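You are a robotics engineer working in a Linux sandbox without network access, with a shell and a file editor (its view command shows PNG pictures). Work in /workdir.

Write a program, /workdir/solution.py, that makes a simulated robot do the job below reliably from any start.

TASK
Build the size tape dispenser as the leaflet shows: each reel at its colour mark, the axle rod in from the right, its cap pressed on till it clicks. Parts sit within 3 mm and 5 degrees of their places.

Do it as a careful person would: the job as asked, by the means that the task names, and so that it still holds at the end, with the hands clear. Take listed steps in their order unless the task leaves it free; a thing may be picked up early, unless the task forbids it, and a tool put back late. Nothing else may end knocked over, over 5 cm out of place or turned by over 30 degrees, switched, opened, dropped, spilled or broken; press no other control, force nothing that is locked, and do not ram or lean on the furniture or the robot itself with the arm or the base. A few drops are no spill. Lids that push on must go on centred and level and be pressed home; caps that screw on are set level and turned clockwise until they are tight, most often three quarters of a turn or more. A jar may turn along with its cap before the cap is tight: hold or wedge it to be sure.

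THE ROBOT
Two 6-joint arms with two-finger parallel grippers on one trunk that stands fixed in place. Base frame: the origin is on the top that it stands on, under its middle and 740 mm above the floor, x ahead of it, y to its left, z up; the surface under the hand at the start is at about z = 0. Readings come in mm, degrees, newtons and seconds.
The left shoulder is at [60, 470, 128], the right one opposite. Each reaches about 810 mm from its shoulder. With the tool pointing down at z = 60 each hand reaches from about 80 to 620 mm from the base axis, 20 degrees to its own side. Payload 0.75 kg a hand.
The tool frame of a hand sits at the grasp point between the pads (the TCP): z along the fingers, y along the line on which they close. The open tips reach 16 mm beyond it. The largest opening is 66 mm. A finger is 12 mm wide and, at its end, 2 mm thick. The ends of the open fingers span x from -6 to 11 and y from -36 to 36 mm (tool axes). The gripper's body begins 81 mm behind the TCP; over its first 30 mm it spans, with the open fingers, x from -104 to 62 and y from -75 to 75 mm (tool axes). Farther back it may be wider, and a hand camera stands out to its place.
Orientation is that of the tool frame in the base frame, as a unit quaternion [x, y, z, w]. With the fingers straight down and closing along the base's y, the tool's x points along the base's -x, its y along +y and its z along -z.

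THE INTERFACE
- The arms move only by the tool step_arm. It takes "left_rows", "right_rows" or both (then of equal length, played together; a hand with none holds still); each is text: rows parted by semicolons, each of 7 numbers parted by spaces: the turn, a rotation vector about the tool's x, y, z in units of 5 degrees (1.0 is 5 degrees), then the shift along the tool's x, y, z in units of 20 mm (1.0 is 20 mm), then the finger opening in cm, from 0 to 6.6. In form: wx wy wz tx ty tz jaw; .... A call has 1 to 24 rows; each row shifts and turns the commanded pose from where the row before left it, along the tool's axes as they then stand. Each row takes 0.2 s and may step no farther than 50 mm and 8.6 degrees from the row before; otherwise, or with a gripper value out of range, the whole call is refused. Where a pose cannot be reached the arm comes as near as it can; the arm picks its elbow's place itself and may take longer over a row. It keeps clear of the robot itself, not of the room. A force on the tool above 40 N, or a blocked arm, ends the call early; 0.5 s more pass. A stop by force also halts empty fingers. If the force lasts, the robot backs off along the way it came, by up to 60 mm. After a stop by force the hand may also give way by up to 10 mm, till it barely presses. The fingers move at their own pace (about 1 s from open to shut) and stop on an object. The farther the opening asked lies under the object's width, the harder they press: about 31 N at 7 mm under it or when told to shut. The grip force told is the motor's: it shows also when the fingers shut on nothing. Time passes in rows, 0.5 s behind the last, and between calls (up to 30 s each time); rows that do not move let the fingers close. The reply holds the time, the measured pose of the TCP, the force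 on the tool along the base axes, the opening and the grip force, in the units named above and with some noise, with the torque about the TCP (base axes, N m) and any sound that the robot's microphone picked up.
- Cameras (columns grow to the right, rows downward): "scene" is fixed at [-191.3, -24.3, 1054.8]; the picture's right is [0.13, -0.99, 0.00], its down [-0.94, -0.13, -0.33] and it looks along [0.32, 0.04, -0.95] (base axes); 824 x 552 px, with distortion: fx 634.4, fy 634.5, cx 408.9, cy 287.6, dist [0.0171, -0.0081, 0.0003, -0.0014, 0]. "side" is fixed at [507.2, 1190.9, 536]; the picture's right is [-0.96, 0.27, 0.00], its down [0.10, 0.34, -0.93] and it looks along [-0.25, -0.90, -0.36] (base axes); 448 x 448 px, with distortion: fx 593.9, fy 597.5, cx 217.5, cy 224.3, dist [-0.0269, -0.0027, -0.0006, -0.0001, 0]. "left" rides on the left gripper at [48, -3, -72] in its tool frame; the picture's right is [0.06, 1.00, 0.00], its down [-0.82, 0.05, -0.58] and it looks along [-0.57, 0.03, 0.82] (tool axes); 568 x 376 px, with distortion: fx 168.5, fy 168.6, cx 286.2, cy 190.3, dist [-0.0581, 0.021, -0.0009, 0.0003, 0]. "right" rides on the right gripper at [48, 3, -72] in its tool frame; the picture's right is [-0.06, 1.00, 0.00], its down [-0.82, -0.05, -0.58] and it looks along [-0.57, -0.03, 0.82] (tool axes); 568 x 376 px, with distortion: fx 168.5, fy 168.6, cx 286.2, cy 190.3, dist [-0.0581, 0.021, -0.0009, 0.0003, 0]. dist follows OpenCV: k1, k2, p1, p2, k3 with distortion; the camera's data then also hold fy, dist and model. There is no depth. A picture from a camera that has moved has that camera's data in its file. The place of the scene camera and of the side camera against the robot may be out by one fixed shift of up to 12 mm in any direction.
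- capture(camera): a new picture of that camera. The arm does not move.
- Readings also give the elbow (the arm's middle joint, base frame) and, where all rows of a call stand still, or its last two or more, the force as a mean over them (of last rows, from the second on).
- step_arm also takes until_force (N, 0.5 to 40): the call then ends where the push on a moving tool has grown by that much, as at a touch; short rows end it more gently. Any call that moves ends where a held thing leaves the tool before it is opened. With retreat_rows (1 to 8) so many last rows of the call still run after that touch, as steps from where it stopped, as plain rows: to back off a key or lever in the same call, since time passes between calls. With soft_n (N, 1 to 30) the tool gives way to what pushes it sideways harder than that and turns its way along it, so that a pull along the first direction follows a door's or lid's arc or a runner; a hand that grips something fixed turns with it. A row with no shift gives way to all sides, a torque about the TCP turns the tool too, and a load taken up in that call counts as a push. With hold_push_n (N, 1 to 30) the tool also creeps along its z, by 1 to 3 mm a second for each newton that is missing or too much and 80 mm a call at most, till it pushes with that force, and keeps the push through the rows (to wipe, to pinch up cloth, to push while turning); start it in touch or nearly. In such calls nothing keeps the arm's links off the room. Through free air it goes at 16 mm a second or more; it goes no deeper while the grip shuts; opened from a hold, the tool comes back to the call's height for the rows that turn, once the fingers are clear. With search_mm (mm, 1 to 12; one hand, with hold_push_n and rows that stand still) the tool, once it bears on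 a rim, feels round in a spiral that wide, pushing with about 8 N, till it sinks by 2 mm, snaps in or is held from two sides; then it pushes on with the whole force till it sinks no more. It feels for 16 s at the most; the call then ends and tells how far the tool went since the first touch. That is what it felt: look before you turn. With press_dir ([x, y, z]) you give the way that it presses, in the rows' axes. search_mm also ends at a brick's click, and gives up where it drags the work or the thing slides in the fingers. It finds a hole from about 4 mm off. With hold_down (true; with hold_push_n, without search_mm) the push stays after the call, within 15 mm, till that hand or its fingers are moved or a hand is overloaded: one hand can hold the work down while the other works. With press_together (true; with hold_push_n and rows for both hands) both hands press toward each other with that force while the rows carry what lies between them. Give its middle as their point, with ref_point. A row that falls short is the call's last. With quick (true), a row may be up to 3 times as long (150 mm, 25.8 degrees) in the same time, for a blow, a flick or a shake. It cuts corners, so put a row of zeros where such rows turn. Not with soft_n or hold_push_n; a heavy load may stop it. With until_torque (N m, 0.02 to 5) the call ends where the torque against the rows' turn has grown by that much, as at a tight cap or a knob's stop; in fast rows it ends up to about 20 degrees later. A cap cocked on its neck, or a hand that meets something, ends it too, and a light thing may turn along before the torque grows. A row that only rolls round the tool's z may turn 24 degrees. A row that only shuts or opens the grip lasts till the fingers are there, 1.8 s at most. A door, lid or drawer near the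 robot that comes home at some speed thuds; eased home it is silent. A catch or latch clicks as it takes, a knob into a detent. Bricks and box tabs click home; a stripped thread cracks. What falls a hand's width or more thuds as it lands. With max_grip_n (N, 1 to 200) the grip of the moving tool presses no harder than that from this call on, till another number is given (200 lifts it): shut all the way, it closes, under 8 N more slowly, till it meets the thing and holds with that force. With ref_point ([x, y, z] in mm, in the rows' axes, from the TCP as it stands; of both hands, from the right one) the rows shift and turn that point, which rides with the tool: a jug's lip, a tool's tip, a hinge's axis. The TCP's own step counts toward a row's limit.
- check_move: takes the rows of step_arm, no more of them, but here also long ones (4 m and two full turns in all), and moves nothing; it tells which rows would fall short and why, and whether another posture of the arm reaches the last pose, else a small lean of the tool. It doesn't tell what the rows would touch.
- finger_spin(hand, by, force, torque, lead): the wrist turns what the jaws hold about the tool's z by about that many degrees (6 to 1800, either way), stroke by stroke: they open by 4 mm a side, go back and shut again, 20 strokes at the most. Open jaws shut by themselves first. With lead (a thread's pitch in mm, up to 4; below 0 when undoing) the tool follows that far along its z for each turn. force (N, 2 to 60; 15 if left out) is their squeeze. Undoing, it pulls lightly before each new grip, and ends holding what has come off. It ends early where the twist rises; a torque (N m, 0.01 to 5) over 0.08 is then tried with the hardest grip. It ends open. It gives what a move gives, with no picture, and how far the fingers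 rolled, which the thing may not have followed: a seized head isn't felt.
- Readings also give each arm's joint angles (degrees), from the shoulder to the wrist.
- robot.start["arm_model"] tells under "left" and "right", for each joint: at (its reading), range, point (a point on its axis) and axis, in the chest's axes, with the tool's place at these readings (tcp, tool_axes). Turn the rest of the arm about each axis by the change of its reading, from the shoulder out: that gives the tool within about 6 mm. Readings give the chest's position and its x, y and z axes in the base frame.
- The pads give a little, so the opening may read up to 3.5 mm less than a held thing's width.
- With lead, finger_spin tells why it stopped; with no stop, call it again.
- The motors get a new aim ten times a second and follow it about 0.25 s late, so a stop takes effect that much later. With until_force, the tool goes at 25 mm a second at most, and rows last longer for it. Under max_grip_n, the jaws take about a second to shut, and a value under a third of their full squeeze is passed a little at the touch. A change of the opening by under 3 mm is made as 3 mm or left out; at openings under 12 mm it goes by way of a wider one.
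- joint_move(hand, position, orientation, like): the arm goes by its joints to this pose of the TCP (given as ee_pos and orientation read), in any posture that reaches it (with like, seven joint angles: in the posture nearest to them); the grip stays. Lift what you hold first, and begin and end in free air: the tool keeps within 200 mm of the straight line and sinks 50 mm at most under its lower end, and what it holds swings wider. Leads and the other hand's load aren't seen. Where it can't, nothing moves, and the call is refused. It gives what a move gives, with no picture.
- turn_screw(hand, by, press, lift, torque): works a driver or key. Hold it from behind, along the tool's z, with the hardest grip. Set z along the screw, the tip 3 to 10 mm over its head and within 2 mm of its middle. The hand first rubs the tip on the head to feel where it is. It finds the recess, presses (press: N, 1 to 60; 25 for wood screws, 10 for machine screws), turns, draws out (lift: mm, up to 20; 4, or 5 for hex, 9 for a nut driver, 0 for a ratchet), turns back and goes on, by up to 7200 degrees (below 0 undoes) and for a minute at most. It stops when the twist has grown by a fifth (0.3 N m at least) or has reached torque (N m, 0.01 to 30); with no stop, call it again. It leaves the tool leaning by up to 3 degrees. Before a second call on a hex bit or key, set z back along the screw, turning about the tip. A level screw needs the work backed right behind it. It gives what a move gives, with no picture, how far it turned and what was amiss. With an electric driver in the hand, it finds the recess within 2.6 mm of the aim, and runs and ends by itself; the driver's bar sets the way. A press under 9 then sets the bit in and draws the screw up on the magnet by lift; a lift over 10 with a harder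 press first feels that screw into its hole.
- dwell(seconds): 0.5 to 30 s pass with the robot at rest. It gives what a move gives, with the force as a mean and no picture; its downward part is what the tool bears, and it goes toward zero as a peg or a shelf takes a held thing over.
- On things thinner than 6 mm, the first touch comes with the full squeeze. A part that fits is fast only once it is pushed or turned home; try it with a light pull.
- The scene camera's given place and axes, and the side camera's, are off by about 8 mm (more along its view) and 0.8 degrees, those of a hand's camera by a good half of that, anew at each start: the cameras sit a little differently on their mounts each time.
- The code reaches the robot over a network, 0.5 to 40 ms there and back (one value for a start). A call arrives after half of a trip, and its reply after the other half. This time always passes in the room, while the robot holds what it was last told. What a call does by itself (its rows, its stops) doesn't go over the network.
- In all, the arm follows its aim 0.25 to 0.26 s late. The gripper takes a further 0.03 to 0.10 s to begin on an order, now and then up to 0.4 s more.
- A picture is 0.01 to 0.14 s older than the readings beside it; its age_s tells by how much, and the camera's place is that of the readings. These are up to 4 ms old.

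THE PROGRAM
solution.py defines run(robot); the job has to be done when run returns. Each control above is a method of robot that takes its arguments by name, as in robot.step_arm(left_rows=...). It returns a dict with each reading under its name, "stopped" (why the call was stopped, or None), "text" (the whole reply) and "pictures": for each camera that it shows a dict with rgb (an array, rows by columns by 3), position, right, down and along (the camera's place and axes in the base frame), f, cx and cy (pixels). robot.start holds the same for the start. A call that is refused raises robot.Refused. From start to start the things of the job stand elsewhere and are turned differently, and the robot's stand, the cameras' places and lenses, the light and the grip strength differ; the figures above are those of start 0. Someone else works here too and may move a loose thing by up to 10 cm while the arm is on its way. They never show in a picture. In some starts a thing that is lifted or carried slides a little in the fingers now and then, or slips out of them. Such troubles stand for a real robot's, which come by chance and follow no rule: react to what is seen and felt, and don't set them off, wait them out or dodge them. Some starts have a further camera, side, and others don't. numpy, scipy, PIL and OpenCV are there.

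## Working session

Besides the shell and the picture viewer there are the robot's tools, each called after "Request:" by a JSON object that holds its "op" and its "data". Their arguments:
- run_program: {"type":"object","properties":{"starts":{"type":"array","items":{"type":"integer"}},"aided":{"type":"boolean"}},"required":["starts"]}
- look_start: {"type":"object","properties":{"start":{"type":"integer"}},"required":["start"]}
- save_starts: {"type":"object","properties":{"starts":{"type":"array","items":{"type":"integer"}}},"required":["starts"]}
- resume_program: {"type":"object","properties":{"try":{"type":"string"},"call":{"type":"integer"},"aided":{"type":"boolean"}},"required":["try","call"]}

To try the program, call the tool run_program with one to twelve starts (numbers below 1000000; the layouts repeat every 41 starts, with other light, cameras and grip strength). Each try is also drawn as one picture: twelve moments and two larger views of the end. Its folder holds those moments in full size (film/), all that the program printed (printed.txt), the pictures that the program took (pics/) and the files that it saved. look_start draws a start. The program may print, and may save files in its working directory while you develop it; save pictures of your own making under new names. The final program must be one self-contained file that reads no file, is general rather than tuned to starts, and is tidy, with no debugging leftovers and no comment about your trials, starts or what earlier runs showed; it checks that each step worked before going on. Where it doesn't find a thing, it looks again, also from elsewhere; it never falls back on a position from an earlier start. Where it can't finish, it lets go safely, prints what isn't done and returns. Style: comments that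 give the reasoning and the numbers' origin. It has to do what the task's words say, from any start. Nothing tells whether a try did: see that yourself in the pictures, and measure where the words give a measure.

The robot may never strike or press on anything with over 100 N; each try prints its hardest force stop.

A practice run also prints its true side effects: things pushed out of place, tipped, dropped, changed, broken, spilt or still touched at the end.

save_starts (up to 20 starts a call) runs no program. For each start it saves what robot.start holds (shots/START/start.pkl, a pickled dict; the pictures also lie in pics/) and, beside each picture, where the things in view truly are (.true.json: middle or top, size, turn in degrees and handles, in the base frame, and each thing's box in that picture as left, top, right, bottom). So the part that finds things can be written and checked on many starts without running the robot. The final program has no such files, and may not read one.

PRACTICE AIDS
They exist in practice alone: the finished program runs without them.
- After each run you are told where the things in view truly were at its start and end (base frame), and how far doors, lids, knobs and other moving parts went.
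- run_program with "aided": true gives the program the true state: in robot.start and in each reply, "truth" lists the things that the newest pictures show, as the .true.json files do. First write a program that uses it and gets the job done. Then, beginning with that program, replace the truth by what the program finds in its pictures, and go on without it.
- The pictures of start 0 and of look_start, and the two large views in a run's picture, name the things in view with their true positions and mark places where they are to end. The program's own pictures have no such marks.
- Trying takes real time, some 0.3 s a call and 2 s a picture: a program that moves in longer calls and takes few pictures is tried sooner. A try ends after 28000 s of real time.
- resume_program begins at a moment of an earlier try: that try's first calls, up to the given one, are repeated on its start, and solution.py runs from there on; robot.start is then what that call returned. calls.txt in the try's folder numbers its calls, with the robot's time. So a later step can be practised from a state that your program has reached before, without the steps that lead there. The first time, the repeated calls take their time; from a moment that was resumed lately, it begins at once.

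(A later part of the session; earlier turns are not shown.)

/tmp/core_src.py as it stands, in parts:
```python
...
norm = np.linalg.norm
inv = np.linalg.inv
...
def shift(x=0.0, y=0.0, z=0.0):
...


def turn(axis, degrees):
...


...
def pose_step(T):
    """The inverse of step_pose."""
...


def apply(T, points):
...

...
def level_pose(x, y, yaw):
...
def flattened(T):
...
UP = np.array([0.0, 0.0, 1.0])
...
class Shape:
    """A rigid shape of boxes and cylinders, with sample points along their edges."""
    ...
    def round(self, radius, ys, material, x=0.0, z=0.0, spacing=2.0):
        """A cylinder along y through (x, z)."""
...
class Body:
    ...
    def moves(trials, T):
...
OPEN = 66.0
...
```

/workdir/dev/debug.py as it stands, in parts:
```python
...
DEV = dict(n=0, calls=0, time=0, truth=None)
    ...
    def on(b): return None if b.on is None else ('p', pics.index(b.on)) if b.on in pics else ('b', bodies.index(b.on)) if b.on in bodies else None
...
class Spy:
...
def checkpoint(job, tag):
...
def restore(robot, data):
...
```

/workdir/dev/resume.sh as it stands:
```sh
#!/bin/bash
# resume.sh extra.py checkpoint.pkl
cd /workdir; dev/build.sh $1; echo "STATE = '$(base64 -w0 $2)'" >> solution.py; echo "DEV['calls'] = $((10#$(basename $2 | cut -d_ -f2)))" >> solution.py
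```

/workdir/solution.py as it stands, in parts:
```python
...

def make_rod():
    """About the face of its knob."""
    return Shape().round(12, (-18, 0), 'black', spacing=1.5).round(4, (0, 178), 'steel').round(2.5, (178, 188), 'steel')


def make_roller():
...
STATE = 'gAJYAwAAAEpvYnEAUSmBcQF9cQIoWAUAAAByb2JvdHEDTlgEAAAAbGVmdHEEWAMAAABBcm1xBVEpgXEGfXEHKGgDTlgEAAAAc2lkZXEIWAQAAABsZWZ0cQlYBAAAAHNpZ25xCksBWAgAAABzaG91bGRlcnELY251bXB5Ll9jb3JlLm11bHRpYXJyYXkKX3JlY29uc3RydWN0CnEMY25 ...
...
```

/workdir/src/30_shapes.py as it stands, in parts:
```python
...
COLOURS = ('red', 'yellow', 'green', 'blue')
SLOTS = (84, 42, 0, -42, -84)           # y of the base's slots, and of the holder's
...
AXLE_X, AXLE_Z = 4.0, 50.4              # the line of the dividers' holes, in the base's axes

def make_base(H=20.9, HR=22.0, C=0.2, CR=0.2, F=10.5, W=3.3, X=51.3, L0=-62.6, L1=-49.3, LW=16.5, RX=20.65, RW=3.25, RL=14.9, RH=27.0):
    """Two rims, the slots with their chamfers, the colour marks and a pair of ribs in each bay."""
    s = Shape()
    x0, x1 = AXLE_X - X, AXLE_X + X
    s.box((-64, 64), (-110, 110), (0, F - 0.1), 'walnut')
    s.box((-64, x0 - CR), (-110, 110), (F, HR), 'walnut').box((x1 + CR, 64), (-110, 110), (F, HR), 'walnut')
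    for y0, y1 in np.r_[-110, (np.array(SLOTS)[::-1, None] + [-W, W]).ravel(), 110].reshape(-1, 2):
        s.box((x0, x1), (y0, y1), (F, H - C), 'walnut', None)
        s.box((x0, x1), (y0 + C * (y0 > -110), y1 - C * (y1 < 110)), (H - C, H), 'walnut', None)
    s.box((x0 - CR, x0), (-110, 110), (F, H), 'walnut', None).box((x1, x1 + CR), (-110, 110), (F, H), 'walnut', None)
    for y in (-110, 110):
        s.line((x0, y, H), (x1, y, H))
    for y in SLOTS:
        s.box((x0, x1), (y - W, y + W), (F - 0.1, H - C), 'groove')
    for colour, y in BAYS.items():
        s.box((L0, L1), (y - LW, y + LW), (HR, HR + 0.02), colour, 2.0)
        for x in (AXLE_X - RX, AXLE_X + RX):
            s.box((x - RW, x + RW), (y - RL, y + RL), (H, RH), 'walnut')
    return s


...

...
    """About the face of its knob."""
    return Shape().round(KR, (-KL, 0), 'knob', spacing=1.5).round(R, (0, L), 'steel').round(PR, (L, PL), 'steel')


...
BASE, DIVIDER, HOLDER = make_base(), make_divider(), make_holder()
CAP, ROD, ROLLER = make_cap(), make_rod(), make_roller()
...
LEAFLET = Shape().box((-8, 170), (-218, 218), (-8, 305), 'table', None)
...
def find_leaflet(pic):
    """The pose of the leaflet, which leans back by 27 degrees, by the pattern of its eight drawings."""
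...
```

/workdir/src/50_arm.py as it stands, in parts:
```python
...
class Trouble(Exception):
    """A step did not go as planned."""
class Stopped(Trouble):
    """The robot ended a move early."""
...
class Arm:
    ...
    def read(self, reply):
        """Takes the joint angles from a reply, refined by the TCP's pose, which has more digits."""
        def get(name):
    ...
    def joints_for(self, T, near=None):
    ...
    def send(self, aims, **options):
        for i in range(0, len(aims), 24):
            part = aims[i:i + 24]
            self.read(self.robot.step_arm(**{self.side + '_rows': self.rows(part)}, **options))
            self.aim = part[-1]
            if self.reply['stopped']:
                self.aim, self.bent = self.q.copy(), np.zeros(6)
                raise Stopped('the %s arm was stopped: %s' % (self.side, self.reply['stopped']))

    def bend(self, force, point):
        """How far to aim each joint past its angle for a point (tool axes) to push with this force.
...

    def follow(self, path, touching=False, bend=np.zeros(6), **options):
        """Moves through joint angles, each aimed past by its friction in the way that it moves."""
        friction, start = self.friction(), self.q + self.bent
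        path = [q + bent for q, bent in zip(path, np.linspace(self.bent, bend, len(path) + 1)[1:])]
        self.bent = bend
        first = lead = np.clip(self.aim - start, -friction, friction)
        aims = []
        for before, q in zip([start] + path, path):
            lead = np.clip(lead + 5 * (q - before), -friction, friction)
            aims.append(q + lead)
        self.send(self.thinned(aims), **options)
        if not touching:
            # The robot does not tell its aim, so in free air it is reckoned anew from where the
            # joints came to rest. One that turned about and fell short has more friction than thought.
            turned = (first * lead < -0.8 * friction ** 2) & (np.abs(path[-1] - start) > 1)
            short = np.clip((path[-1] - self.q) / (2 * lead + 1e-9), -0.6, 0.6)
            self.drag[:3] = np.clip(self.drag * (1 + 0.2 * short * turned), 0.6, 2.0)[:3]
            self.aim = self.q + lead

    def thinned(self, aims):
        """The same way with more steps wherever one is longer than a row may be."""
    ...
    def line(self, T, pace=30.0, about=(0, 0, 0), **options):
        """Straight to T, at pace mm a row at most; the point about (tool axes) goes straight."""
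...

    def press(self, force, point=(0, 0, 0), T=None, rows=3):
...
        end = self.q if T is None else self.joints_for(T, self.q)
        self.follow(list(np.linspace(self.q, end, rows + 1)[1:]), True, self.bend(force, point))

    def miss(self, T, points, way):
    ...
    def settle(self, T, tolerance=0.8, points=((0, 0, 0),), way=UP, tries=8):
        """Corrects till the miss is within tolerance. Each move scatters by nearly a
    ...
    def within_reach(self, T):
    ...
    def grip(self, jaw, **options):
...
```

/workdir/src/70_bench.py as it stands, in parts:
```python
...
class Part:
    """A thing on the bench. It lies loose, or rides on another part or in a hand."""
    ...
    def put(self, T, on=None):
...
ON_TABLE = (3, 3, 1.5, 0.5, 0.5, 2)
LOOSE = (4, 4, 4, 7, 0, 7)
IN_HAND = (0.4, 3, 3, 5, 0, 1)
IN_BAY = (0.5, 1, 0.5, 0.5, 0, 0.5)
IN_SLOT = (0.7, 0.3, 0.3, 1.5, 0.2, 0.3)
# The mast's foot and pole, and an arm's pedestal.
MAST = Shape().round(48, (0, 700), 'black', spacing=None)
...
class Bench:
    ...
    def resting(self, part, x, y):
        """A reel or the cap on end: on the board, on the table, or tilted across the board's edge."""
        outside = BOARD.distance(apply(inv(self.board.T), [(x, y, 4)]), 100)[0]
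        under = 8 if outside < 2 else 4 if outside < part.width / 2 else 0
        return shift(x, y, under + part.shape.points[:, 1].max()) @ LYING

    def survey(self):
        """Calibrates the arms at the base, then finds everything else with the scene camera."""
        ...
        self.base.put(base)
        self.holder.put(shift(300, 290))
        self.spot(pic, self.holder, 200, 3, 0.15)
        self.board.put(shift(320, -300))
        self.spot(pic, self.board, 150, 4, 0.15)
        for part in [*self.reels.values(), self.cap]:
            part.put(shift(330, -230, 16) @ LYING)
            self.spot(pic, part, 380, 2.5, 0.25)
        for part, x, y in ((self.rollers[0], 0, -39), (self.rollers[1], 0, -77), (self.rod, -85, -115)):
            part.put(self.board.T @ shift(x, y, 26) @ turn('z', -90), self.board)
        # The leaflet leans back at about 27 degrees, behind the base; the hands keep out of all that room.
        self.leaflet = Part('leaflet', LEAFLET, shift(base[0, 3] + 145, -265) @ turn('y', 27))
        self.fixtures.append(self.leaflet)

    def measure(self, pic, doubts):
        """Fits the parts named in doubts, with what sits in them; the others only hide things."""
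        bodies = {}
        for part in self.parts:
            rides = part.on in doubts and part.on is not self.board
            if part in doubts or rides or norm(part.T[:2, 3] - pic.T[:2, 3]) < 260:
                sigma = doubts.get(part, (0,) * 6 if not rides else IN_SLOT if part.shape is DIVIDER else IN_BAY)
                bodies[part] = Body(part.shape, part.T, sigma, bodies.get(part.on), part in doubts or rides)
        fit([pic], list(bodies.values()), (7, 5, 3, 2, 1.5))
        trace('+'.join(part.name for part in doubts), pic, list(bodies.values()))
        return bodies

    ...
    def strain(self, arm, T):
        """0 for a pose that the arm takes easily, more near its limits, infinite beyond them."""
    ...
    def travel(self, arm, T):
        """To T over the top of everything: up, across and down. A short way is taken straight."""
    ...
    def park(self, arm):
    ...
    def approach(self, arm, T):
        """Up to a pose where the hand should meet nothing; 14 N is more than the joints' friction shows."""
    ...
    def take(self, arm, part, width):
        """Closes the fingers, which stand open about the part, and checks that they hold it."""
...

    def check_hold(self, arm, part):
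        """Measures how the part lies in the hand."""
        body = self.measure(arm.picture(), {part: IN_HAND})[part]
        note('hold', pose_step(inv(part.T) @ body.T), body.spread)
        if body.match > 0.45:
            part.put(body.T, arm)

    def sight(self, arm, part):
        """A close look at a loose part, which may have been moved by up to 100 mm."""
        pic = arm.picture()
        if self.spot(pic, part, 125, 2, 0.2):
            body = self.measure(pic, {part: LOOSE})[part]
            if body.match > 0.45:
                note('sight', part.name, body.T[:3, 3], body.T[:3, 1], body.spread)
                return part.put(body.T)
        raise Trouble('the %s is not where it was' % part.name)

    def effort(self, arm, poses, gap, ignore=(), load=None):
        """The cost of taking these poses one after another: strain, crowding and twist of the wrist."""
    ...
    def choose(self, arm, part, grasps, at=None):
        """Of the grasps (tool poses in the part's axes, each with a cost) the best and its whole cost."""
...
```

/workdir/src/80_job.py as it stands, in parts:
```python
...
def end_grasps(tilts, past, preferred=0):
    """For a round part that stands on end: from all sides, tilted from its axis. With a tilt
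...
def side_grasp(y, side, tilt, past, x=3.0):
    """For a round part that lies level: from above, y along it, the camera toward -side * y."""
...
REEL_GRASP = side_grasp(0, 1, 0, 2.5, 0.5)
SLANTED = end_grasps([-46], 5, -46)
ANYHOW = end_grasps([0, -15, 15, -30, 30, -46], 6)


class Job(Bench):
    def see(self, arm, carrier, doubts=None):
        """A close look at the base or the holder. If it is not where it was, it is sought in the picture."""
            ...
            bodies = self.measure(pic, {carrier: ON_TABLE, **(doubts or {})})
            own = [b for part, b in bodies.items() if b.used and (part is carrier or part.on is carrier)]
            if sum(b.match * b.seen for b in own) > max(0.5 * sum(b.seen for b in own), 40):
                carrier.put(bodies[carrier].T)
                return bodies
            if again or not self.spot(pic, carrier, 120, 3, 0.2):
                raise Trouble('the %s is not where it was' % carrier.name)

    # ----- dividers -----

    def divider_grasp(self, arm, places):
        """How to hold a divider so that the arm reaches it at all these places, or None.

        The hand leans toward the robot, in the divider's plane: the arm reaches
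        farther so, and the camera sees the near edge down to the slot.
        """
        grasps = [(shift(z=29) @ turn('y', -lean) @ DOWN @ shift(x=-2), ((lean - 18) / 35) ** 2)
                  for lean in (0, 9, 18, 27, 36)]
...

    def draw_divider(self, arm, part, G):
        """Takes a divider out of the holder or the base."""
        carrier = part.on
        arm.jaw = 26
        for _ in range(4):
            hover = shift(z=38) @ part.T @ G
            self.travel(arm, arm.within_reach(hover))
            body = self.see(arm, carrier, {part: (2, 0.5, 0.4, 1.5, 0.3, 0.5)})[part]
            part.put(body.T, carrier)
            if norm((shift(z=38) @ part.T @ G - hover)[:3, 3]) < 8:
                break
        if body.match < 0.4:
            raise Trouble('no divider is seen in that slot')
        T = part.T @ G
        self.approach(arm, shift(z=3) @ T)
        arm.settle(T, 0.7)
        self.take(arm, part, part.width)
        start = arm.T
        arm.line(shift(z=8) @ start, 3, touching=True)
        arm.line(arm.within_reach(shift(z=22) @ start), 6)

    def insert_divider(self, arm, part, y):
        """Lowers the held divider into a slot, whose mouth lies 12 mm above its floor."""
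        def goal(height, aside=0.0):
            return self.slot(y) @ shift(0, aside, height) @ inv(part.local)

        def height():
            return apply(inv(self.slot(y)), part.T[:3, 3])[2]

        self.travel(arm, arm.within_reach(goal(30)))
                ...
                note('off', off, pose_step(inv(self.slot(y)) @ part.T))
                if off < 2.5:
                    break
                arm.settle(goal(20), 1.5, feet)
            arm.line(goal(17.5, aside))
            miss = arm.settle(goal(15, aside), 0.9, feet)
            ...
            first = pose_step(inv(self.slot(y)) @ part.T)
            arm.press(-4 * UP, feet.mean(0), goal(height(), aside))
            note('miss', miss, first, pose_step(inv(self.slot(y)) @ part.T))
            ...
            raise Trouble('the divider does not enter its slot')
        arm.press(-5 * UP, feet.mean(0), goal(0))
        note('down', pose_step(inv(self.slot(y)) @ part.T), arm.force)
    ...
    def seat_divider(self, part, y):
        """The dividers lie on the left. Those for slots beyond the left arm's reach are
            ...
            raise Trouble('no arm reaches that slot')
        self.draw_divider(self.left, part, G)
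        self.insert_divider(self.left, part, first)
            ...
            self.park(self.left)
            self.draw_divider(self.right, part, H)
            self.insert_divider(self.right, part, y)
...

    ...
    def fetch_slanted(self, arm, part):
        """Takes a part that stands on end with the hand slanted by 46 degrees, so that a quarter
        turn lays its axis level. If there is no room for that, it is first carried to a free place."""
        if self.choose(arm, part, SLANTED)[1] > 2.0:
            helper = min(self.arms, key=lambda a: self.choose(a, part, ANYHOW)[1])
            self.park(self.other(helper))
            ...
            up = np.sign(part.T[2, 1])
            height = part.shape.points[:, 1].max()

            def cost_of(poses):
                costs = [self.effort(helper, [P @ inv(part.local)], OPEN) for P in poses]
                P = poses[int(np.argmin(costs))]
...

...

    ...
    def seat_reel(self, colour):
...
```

```bash
cd /workdir && python - <<'E'
def sub(f,a,b,n=1):
    s=open(f).read(); assert a in s,(f,a); open(f,'w').write(s.replace(a,b,n))
f='src/30_shapes.py'
sub(f,'''def make_rod(KR=12.0, KL=17.9, R=3.9, L=177.0, PR=2.5, PL=188.0):
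    """About the face of its knob."""
    return Shape().round(KR, (-KL, 0), 'knob', spacing=1.5).round(R, (0, L), 'steel').round(PR, (L, PL), 'steel')
''','''def make_rod():
    """About the point where it is gripped, just clear of the rest that it lies on."""
    s = Shape().round(12, (KNOB - 17.9, KNOB), 'knob', spacing=1.5)
    return s.round(3.9, (KNOB, TIP - 11), 'steel').round(2.5, (TIP - 11, TIP), 'steel')
''')
sub(f,"""

def make_base(""","""FACE = 87.0                             # y of the outer dividers' outer faces, either way
NOTCHES, NOTCH_Z = (41, -33), 77.2      # where the rollers lie
KNOB, TIP = -42.0, 146.0                # y of the face of the rod's knob, and of its tip


def make_base(""")
f='src/50_arm.py'
sub(f,'''    def follow(self, path, touching=False, bend=np.zeros(6), **options):
        """Moves through joint angles, each aimed past by its friction in the way that it moves."""
        friction, start = self.friction(), self.q + self.bent
        path = [q + bent for q, bent in zip(path, np.linspace(self.bent, bend, len(path) + 1)[1:])]
        self.bent = bend
        first = lead = np.clip(self.aim - start, -friction, friction)
        aims = []
        for before, q in zip([start] + path, path):
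            lead = np.clip(lead + 5 * (q - before), -friction, friction)
            aims.append(q + lead)
        self.send(self.thinned(aims), **options)
        if not touching:
''','''    def aims(self, path, bend):
        """The aims for a path of joint angles: each lies past its angle by the friction, in the
        way that the joint moves, and by a bend that grows or fades along the path."""
        friction, before = self.friction(), self.q + self.bent
        lead, aims = np.clip(self.aim - before, -friction, friction), []
        for q in path + np.linspace(self.bent, bend, len(path) + 1)[1:]:
            lead, before = np.clip(lead + 5 * (q - before), -friction, friction), q
            aims.append(q + lead)
        self.bent = bend
        return aims

    def follow(self, path, touching=False, **options):
        friction, start = self.friction(), self.q
        first, aims = np.clip(self.aim - self.bent - start, -friction, friction), self.aims(path, np.zeros(6))
        self.send(self.thinned(aims), **options)
        if not touching:
            lead = aims[-1] - path[-1]
''')
sub(f,'''    def press(self, force, point=(0, 0, 0), T=None, rows=3):
        """Pushes with a force, from where the hand is or on its way to T."""
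        end = self.q if T is None else self.joints_for(T, self.q)
        self.follow(list(np.linspace(self.q, end, rows + 1)[1:]), True, self.bend(force, point))
''','''    def pressing(self, T, force, point, rows):
        """The aims for going to T, a short way off, while a push builds up."""
        return self.aims(np.linspace(self.q, self.joints_for(T, self.q), rows + 1)[1:], self.bend(force, point))

    def press(self, T, force, point):
        self.send(self.pressing(T, force, point, 3))
''')
sub(f,'''            if self.reply['stopped']:
                self.aim, self.bent = self.q.copy(), np.zeros(6)
                raise Stopped('the %s arm was stopped: %s' % (self.side, self.reply['stopped']))
''','''            if self.reply['stopped']:
                self.aim, self.bent = self.q.copy(), np.zeros(6)
                raise Stopped('the %s arm was stopped: %s' % (self.side, self.reply['stopped']))
''')
f='src/70_bench.py'
sub(f,"under = 8 if outside < 2 else 4 if outside < part.width / 2 else 0","under = 8 if outside < part.width / 2 + 4 else 0")
sub(f,"A reel or the cap on end: on the board, on the table, or tilted across the board's edge.","A reel or the cap on end, on the table or on the board, if only with its edge.")
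sub(f,"(self.rod, -85, -115)","(self.rod, -43, -115)")
s=open(f).read();a=s.index("        # The leaflet leans back");b=s.index("    def measure")
s=s[:a]+'''        score, T = find_leaflet(pic)
        note('leaflet', score, T[:2, 3])
        self.fixtures.append(Part('leaflet', LEAFLET, T))

'''+s[b:]
open(f,'w').write(s)
sub(f,'''            rides = part.on in doubts and part.on is not self.board
''','''            rides = part.on in doubts
''')
sub(f,'''                sigma = doubts.get(part, (0,) * 6 if not rides else IN_SLOT if part.shape is DIVIDER else IN_BAY)
''','''                sigma = doubts.get(part, PLAY.get(part.shape, IN_BAY) if rides else (0,) * 6)
''')
sub(f,'''IN_SLOT = (0.7, 0.3, 0.3, 1.5, 0.2, 0.3)
''','''IN_NOTCHES = (0.4, 3, 0.4, 0.2, 0, 0.2)
PLAY = {DIVIDER: (0.7, 0.3, 0.3, 1.5, 0.2, 0.3), ROD: IN_NOTCHES, ROLLER: IN_NOTCHES}
''')
sub(f,'''            body = self.measure(pic, {part: LOOSE})[part]
            if body.match > 0.45:
''','''            bodies = self.measure(pic, {part: LOOSE, self.board: ON_TABLE})
            body, board = bodies[part], bodies[self.board]
            if board.match > 0.55 and board.match * board.seen > 60:
                self.board.put(flattened(board.T))
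            if body.match > 0.45:
''')
sub(f,"def check_hold(self, arm, part):","def check_hold(self, arm, part, doubt=IN_HAND):")
sub(f,"{part: IN_HAND})[part]","{part: doubt})[part]")
f='src/80_job.py'
sub(f,"arm.press(-4 * UP, feet.mean(0), goal(height(), aside))","arm.press(goal(height(), aside), -4 * UP, feet.mean(0))")
sub(f,"arm.press(-5 * UP, feet.mean(0), goal(0))","arm.press(goal(0), -5 * UP, feet.mean(0))")
s=open(f).read();a=s.index("    def draw_divider");b=s.index("    def insert_divider")
draw='''    def draw(self, arm, part, G, doubt):
        """Takes a part out of its slot or its notches and lifts it clear of them."""
        carrier = part.on
        arm.jaw = 26
        for _ in range(4):
            hover = shift(z=38) @ part.T @ G
            self.travel(arm, arm.within_reach(hover))
            body = self.see(arm, carrier, {part: doubt})[part]
            part.put(body.T, carrier)
            if norm((shift(z=38) @ part.T @ G - hover)[:3, 3]) < 8:
                break
        if body.match < 0.35:
            raise Trouble('no %s is seen there' % part.name)
        T = part.T @ G
        self.approach(arm, shift(z=3) @ T)
        arm.settle(T, 0.7)
        self.take(arm, part, part.width)
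        start = arm.T
        arm.line(shift(z=8) @ start, 3, touching=True)
        arm.line(arm.within_reach(shift(z=22) @ start), 6)

'''
s=s[:a]+s[b:]
s=s.replace("    # ----- dividers -----\n",draw+"    # ----- dividers -----\n")
s=s.replace("self.draw_divider(self.left, part, G)","self.draw(self.left, part, G, IN_SLOT)").replace("self.draw_divider(self.right, part, H)","self.draw(self.right, part, H, IN_SLOT)")
s=s.replace('''SLANTED = end_grasps([-46], 5, -46)
ANYHOW = end_grasps([0, -15, 15, -30, 30, -46], 6)
''','''IN_SLOT = (2, 0.5, 0.4, 1.5, 0.3, 0.5)
BAR_IN_HAND = (0.3, 2, 1, 2, 0, 0.7)
FINGERTIPS = (3, 0, 16)
''')
s=s.replace('''        if self.choose(arm, part, SLANTED)[1] > 2.0:
''','''        height = part.shape.points[:, 1].max()
        SLANTED, ANYHOW = end_grasps([-46], height - 7, -46), end_grasps([0, -15, 15, -30, 30, -46], height - 6.5)
        if self.choose(arm, part, SLANTED)[1] > 2.0:
''').replace('''            height = part.shape.points[:, 1].max()

            def cost_of''','''
            def cost_of''').replace('SLANTED','slanted').replace('ANYHOW','anyhow')
s+='''
    # ----- the rod and its cap -----

    def axle(self, depth):
        """The rod's pose with its tip this far past the right divider's outer face."""
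        return self.base.T @ shift(AXLE_X, depth - FACE - TIP, AXLE_Z - 0.3)

    def watch(self):
        """The left hand looks down on the base's left end, where the rod is to come out."""
        self.left.jaw = OPEN
        self.travel(self.left, self.base.T @ shift(AXLE_X, FACE + 45, 85) @ side_grasp(0, 1, 25, 0))
        self.see(self.left, self.base)

    def start_rod(self):
        """Threads the rod through three dividers: with less, its weight would lever one of them up."""
        arm, part = self.right, self.rod
        grasps = [side_grasp(0, 1, tilt, 5.5) for tilt in (-12, -24, 0)]
        G = min(grasps, key=lambda G: self.effort(arm, [part.T @ G], 26, [part])
                + sum(self.strain(arm, self.axle(depth) @ G) for depth in (-8, 120)))
        self.park(arm)
        self.watch()
        self.draw(arm, part, G, IN_NOTCHES)

        def goal(depth, off=(0, 0)):
            # An offset that finds the first hole makes up for a tilt in the fingers, which counts less farther in.
            x, z = np.multiply(off, 1 - max(depth, 0) / TIP)
            return self.axle(depth) @ shift(x, 0, z) @ inv(part.local)

        def push(depth, off):
            """Pushes on to a depth. If the base gives way instead, the left hand's camera shows it."""
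            arm.line(goal(depth, off), 6, touching=True)
            before = self.base.T
            self.see(self.left, self.base)
            reached = apply(inv(self.axle(0)), part.T[:3, 3])
            note('pushed', depth, pose_step(inv(self.axle(0)) @ part.T), 'base', pose_step(inv(before) @ self.base.T), arm.force)
            return reached[1]

        self.travel(arm, goal(-14))
        for off in ((0, 0), (0, 3), (0, -3), (2.5, 0), (-2.5, 0), (0, 5.5)):
            self.see(self.left, self.base)
            self.check_hold(arm, part, BAR_IN_HAND)
            arm.settle(goal(-6, off), 0.9, [apply(part.local, (0, TIP, 0))], self.base.T[:3, 1])
            if push(10, off) > 4:
                break
            arm.line(goal(-14))
        else:
            raise Trouble('the rod does not find the first hole')
        for hole, depth in ((42, 56), (84, 98), (105, 120)):
            for _ in range(3):
                if push(depth, off) > hole + 5:
                    break
                arm.line(goal(hole - 10), 6, touching=True)
            else:
                raise Trouble('the rod is blocked %d mm in' % hole)
        arm.line(arm.T, touching=True)
        arm.grip(34)
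        part.put(self.axle(apply(inv(self.axle(0)), part.T[:3, 3])[1]), self.base)
        arm.line(arm.within_reach(shift(z=32) @ arm.T), 12)

    def depth_of_rod(self):
        return apply(inv(self.axle(0)), self.rod.T[:3, 3])[1]

    def behind_knob(self, depth):
        """The right hand with its shut fingertips on the middle of the knob, the rod being that far in."""
        return self.axle(depth) @ side_grasp(KNOB - 20, -1, -38, 0) 

    def home_rod(self):
        """Pushes the knob on with the shut fingertips, which leaves the rod free to find the last holes."""
        arm, part, full = self.right, self.rod, TIP - KNOB
        arm.jaw = 0
        self.travel(arm, shift(z=12) @ self.behind_knob(self.depth_of_rod() - 16))
        body = self.see(arm, self.base, {part: IN_NOTCHES})[part]
        note('rod', pose_step(inv(part.T) @ body.T))
        part.put(body.T, self.base)
        arm.settle(self.behind_knob(self.depth_of_rod() - 5), 1.5, [FINGERTIPS])
        for depth in (140, 165, full - 6, full + 1):
            arm.line(self.behind_knob(depth), 6, touching=True)
            before = self.base.T
            self.see(self.left, self.base)
            reached = (depth + apply(inv(self.axle(depth)), (arm.T - self.behind_knob(depth) + self.axle(depth))[:3, 3])[1])
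            part.put(self.axle(min(reached, full)), self.base)
            note('pushed', depth, reached, 'base', pose_step(inv(before) @ self.base.T), arm.force)
        body = self.see(arm, self.base, {part: IN_NOTCHES})[part]
        note('rod', pose_step(inv(self.axle(full)) @ body.T))
        part.seated = True
        arm.line(self.behind_knob(full - 12), 8)

    def squeeze(self, force, left, right):
        """Both hands press toward each other along the rod, from the poses given."""
        along, rows = self.base.T[:3, 1], {}
        for arm, T, point in ((self.left, left, self.cap.local[:3, 3]), (self.right, right, FINGERTIPS)):
            aims = arm.pressing(T, -arm.sign * force * along, point, 6)
            rows[arm.side + '_rows'], arm.aim = arm.rows(aims), aims[-1]
        reply = self.robot.step_arm(**rows)
        for arm in self.arms:
            arm.read(reply)
            if reply['stopped']:
                arm.aim, arm.bent = arm.q.copy(), np.zeros(6)
        return reply

    def press_cap(self):
        arm, part, full = self.left, self.cap, TIP - KNOB
        self.fetch_slanted(arm, part)

        def seat(gap, off=(0, 0)):
            return self.base.T @ shift(AXLE_X + off[0], FACE + 10 + gap, AXLE_Z - 0.3 + off[1])

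        def goal(gap, off=(0, 0)):
            return seat(gap, off) @ inv(part.local)

        def gap():
            body = self.see(arm, self.base, {part: (0.4, 1.5, 1, 3, 0, 1)})[part]
            if body.match > 0.45:
                part.put(body.T, arm)
            note('cap', pose_step(inv(seat(0)) @ part.T), 'hold', pose_step(part.local), 'knob', pose_step(inv(self.behind_knob(full)) @ self.right.T)[:3])
            return apply(inv(seat(0)), part.T[:3, 3])[1]

        self.travel(arm, goal(26))
        gap()
        self.right.jaw = 0
        self.travel(self.right, self.behind_knob(full - 16))
        self.right.settle(self.behind_knob(full - 6), 1.2, [FINGERTIPS])
        self.right.line(self.behind_knob(full), 3, touching=True)
        for off in ((0, 0), (0, 0), (0, 1.5), (0, -1.5), (1.5, 0), (-1.5, 0), (0, 3), (0, -3)):
            gap()
            arm.settle(goal(17.5, off), 0.7, [part.local[:3, 3]], self.base.T[:3, 1])
            arm.line(goal(10, off), 3, touching=True)
            self.squeeze(4, goal(10, off), self.behind_knob(full))
            if gap() < 11.5:
                break
            self.squeeze(0, goal(22), self.behind_knob(full))
        else:
            raise Trouble('the cap does not find the pin')
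        for force in (8, 14, 20, 26):
            reply = self.squeeze(force, goal(3), self.behind_knob(full))
            note('squeeze', force, self.left.force, self.right.force)
            if gap() < 2.5:
                break
        self.squeeze(0, arm.T, self.right.T)
        arm.grip(44)
        part.put(seat(0.5), self.base)
        self.right.line(self.behind_knob(full - 15), 8)
        arm.line(arm.T @ shift(z=-30), 10)
        body = self.see(arm, self.base, {part: (1, 4, 1, 2, 0, 2)})[part]
        note('seated', pose_step(inv(seat(0)) @ body.T))
        part.seated = True

    # ----- rollers -----

    def seat_roller(self, part, x):
        """Lays a roller in a row of notches, gripping it over one of the two middle bays."""
        arm = self.right
        self.park(self.left)

        def place(height):
            return self.base.T @ shift(x, 0, NOTCH_Z + height)

        options = []
        for y in (21, -21):
            for side in (1, -1):
                for tilt in (0, -15, -30, -42, 15, 30):
                    G = side_grasp(y, side, tilt, 4.5)
                    # The nearer collar should be in the picture, to show how far the roller has slid.
                    collar = apply(inv(G @ arm.mount), (0, -95 * side, 0))
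                    cost = self.effort(arm, [place(16) @ G], 24, [part]) + (collar[1] < -collar[2]) + (tilt / 90) ** 2
                    options += [(cost + self.effort(arm, [part.T @ turn('z', flip) @ G], 26, [part]), flip, G)
                                for flip in (0, 180)]
        cost, flip, G = min(options, key=lambda option: option[0])
        note('roller', cost, flip, pose_step(G))
        if np.isinf(cost):
            raise Trouble('there is no way to hold the roller')
        part.local = part.local @ turn('z', flip)
        self.draw(arm, part, G, IN_NOTCHES)

        def goal(height):
            return place(height) @ inv(part.local)

        self.travel(arm, arm.within_reach(goal(28)))
        for _ in range(8):
            for _ in range(3):
                body = self.see(arm, self.base, {part: BAR_IN_HAND})[part]
                note('hold', pose_step(inv(part.T) @ body.T))
                if body.match > 0.4:
                    part.put(body.T, arm)
                ends = apply(part.local, [(0, -FACE, 0), (0, FACE, 0)])
                if arm.miss(goal(22), ends, UP) < 2.5:
                    break
                arm.settle(goal(22), 1.5, ends)
            miss = arm.settle(goal(16.5), 1.0, ends)
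            arm.line(goal(5), 3, touching=True)
            first = pose_step(inv(place(0)) @ part.T)
            arm.press(goal(2), -2.5 * UP, (0, 0, 12))
            note('miss', miss, first, pose_step(inv(place(0)) @ part.T))
            if apply(inv(place(0)), part.T[:3, 3])[2] < 5:
                break
            arm.line(goal(22))
        else:
            raise Trouble('the roller does not enter the notches')
        arm.line(arm.T, touching=True)
        arm.grip(22)
        part.put(place(0), self.base)
        arm.line(arm.within_reach(shift(z=30) @ arm.T), 10)
        body = self.see(arm, self.base, {part: (1.5, 4, 3, 2, 0, 1)})[part]
        note('seated', pose_step(inv(place(0)) @ body.T), body.spread)
        part.seated = True
'''
open(f,'w').write(s)
E
cat > dev/run1.py <<'E'
def patch(job):
    if hasattr(job,'leaflet'):
        del job.leaflet
        job.fixtures[-1]=Part('leaflet',LEAFLET,level_pose(446,70,4)@turn('y',27))
        job.rod.local=job.rod.local@shift(y=42)
        for p in [*job.reels.values(),job.cap]:
            if p.on is None: p.put(job.resting(p,*p.T[:2,3]))
def run(robot):
    robot=Spy(robot)
    if 'STATE' in globals(): job=restore(robot,STATE)
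    else:
        job=Job(robot);job.survey();checkpoint(job,'survey')
    try:
        for part,y in zip(job.dividers,SLOTS[::-1]):
            if not part.seated: job.seat_divider(part,y);checkpoint(job,'div')
        for c in COLOURS:
            if not job.reels[c].seated: job.seat_reel(c);checkpoint(job,c)
        if job.rod.on is job.board: job.start_rod();checkpoint(job,'rod1')
        if not job.rod.seated: job.home_rod();checkpoint(job,'rod2')
        if not job.cap.seated: job.press_cap();checkpoint(job,'cap')
        for part,x in zip(job.rollers,NOTCHES):
            if not part.seated: job.seat_roller(part,x);checkpoint(job,'roller')
        for a in job.arms: job.park(a)
    except Trouble as e: note('TROUBLE',e)
E
sed -i "s/' '.join('%s %d\/%.2f' % (names.get(id(b.shape), '?')\[:10\].replace('REELS\[\"', ''), b.seen, b.match) for b in bodies if b.used)/' '.join('%s%d\/%d' % (names.get(id(b.shape), '?').replace('REELS[\"', '')[:3], b.seen, 100*b.match) for b in bodies if b.used and b.seen)/" dev/debug.py; grep -n "b.seen, 100" dev/debug.py | head -2
cat >> dev/debug.py <<'E'
import sys
class Quiet:
    """Notes go to a file, so the tool's reply stays short."""
    def __init__(self): self.f=open('log.txt','w')
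    def write(self,s): self.f.write(s); self.f.flush()
    def flush(self): pass
def note(*a):
    if 'log' not in DEV: DEV['log']=Quiet()
    print('[%d %ds]' % (DEV['calls'], DEV['time']), *[('%.2f' % x if isinstance(x, (float, np.floating)) else x) for x in a], file=DEV['log'])
    if a[0] in ('TROUBLE',): print('[%d]' % DEV['calls'], *a)
E
dev/resume.sh run1.py runs/018_start8/cp_0331_yellow.pkl
```

```text
19:    note('  #%d' % DEV['n'], tag, ' '.join('%s%d/%d' % (names.get(id(b.shape), '?').replace('REELS["', '')[:3], b.seen, 100*b.match) for b in bodies if b.used and b.seen))
built
```

Request:
{"op": "resume_program", "data": {"try": "018_start8", "call": 331, "aided": true}}

```text
start 8: the program ran to its end; ended at 653 s after 161 calls; force stops 0; side effects: tr wall3 is still touched; tr wall4 is still touched; tr reel yellow does not stay where it was left; picture: runs/020_start8/film.png
truly, at the start (base frame, mm): tape dispenser base middle [287.0, 50.0, 14.0], turned -90.0 degrees; plywood divider middle [277.0, 414.0, 43.0], turned -90.0 degrees; plywood divider middle [277.0, 372.0, 43.0], turned -90.0 degrees; plywood divider middle [277.0, 330.0, 43.0], turned -90.0 degrees; plywood divider middle [277.0, 288.0, 43.0], turned -90.0 degrees; plywood divider middle [277.0, 246.0, 43.0], turned -90.0 degrees; size tape reel middle [309.0, -230.0, 20.0], turned -90.0 degrees; size tape reel middle [217.0, -123.0, 20.0], turned 15.0 degrees; size tape reel middle [339.0, -113.0, 20.0], turned -89.0 degrees; size tape reel middle [225.0, -230.0, 20.0], turned 30.0 degrees; axle rod middle [297.0, -365.0, 26.0], turned -90.0 degrees; guide roller middle [297.0, -289.0, 26.0], turned -90.0 degrees; guide roller middle [297.0,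 -327.0, 26.0], turned -90.0 degrees; end cap middle [463.0, -168.0, 10.0], turned 150.0 degrees; tape dispenser leaflet middle [542.0, 80.0, 133.0], turned -86.0 degrees; reel board middle [297.0, -250.0, 13.0], turned -90.0 degrees
truly, at the end (base frame, mm): tape dispenser base middle [288.0, 60.0, 14.0], turned -89.0 degrees; plywood divider middle [291.0, 144.0, 48.0], turned -89.0 degrees; plywood divider middle [292.0, 108.0, 49.0], turned -89.0 degrees; plywood divider middle [287.0, 67.0, 69.0], turned -89.0 degrees; plywood divider middle [290.0, 26.0, 59.0], turned -90.0 degrees; plywood divider middle [294.0, -21.0, 48.0], turned -89.0 degrees; size tape reel middle [292.0, 127.0, 50.0], turned 0.0 degrees; size tape reel middle [286.0, 82.0, 69.0], turned 20.0 degrees; size tape reel middle [289.0, 53.0, 61.0], turned -129.0 degrees; size tape reel middle [292.0, -1.0, 50.0], turned 177.0 degrees; axle rod middle [291.0, 10.0, 58.0], turned 0.0 degrees; guide roller middle [297.0, -289.0, 26.0], turned -90.0 degrees; guide roller middle [297.0, -327.0, 26.0], turned -90.0 degrees; end cap middle [463.0, -168.0, 10.0], turned 150.0 degrees; divider holder middle [277.0, 334.0, 10.0], turned -89.0 degrees; reel board middle [297.0, -250.0, 13.0], turned -90.0 degrees
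[492] TROUBLE the base is not where it was
```

```bash
cd /workdir && cut -c1-230 runs/020_start8/log.txt | grep -v "hold \[\|spot\|sight"
```

```text
[338 446s]   #1 green reel+board BOA58/98 gre214/95
[343 452s] took green reel 54.60
[346 454s]   #2 green reel gre211/80
[351 463s]   #3 green reel gre212/85
[355 467s] lowered [-0.15 -0.14  0.26  0.03 -0.09 -0.09] [-0.9  0.   8. ]
[360 473s]   #4 green reel gre237/81
[360 473s] stood [ 6.32  0.36  0.37 -0.16  0.   -0.29]
[363 476s] took green reel 54.20
[369 483s]   #5 base+green reel BAS260/63 DIV165/78 DIV155/65 DIV11/54 DIV17/76 DIV134/89 red29/10 gre216/89
[374 491s]   #6 base+green reel BAS192/54 DIV155/76 DIV182/72 DIV25/92 DIV124/89 DIV149/96 red43/55 yel71/95 gre155/87
[380 499s] lowered [ 0.91  3.07  1.97  0.7  -0.19 -0.13] [4.9 9.8 0.2]
[385 503s]   #7 base+green reel BAS235/57 DIV143/74 DIV169/81 DIV102/80 DIV151/87 DIV148/96 red43/27 yel71/78 gre171/87
[385 503s] seated [ 0.69  3.74  1.74 -1.   -0.   -0.26] [0.28 0.77 0.84 1.03 0.   0.52]
[385 503s] checkpoint green
[391 515s]   #8 blue reel+board BOA318/78 blu231/85 ROD138/68 ROL144/68 ROL158/63
[396 521s] took blue reel 54.90
[399 524s]   #9 blue reel blu215/76
[405 534s]   #10 blue reel blu214/85
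[408 537s] lowered [ 0.38 -0.16  0.37 -0.1   0.15  0.04] [0.4 1.8 8.7]
[413 544s]   #11 blue reel blu235/90
[413 544s] stood [-5.22  0.96  0.81 -0.07 -0.    0.51]
[416 547s] took blue reel 54.20
[422 553s]   #12 base+blue reel BAS167/73 DIV149/67 DIV13/84 DIV16/75 DIV125/96 DIV118/100 red31/12 blu217/94
[426 561s]   #13 base+blue reel BAS133/71 DIV182/67 DIV18/100 DIV122/89 DIV136/94 DIV132/98 red28/39 yel21/100 gre77/24 blu166/89
[430 567s] lowered [ 0.49  0.72  0.24  0.17 -0.09 -0.07] [0.7 0.7 6.9]
[435 571s]   #14 base+blue reel BAS171/69 DIV171/74 DIV96/88 DIV152/89 DIV138/94 DIV129/100 red21/0 yel14/92 gre110/79 blu147/94
[435 571s] seated [ 0.25  0.16  0.72  0.07 -0.    0.04] [0.31 1.1  1.15 1.4  0.   0.55]
[435 571s] checkpoint blue
[441 586s]   #15 base BAS219/75 DIV52/86 DIV182/84 red149/91
[445 592s]   #16 board+rod BOA209/88 ROD212/58 ROL95/77 ROL89/58
[452 598s] took rod 7.30
[459 608s]   #17 base BAS219/81 DIV49/85 DIV170/85 red149/90
[461 611s]   #18 rod ROD188/66
[466 614s]   #19 base BAS219/80 DIV47/85 DIV166/86 red143/89
[466 614s] pushed 10 [ 0.54  8.74 -0.18  0.22 -0.04  0.1 ] base [ 0.12 -0.13  0.   -0.01 -0.01  0.02] [-4.9 -6.9 -0.9]
[469 619s]   #20 base BAS219/81 DIV42/78 DIV170/87 red141/90
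[469 619s] pushed 56 [ 0.37 54.39 -0.93  0.21 -0.23 -0.09] base [-0.06 -0.02  0.01 -0.01 -0.02  0.02] [-4.7 -8.7 -1.3]
[472 624s]   #21 base BAS217/82 DIV39/82 DIV171/85 red140/90
[472 624s] pushed 98 [ 1.15 96.56 -0.4  -0.21 -0.18 -0.11] base [ 0.03  0.   -0.07 -0.01 -0.    0.03] [-5.  -9.2 -2.1]
[475 628s]   #22 base BAS217/82 DIV39/84 DIV169/84 red142/90
[475 628s] pushed 120 [  1.51 118.66  -1.39  -0.05  -0.33  -0.16] base [-0.08  0.25 -0.04  0.02  0.05 -0.04] [-5.  -9.6 -0.3]
[478 632s] checkpoint rod1
[484 644s]   #23 base+rod ROD109/66
[484 644s] rod [ 0.01 -1.05 -0.11  0.03  0.    0.  ]
[489 648s]   #24 base BAS219/71 DIV54/1 DIV179/82 red171/8
[489 648s] pushed 140 127.60 base [-0.49  5.16  1.83 -0.69 -0.06 -0.06] [ -6.3 -19.4   1.1]
[492 652s]   #25 base BAS213/68 DIV70/8 DIV175/74 red175/10
[492 652s] TROUBLE the base is not where it was
```

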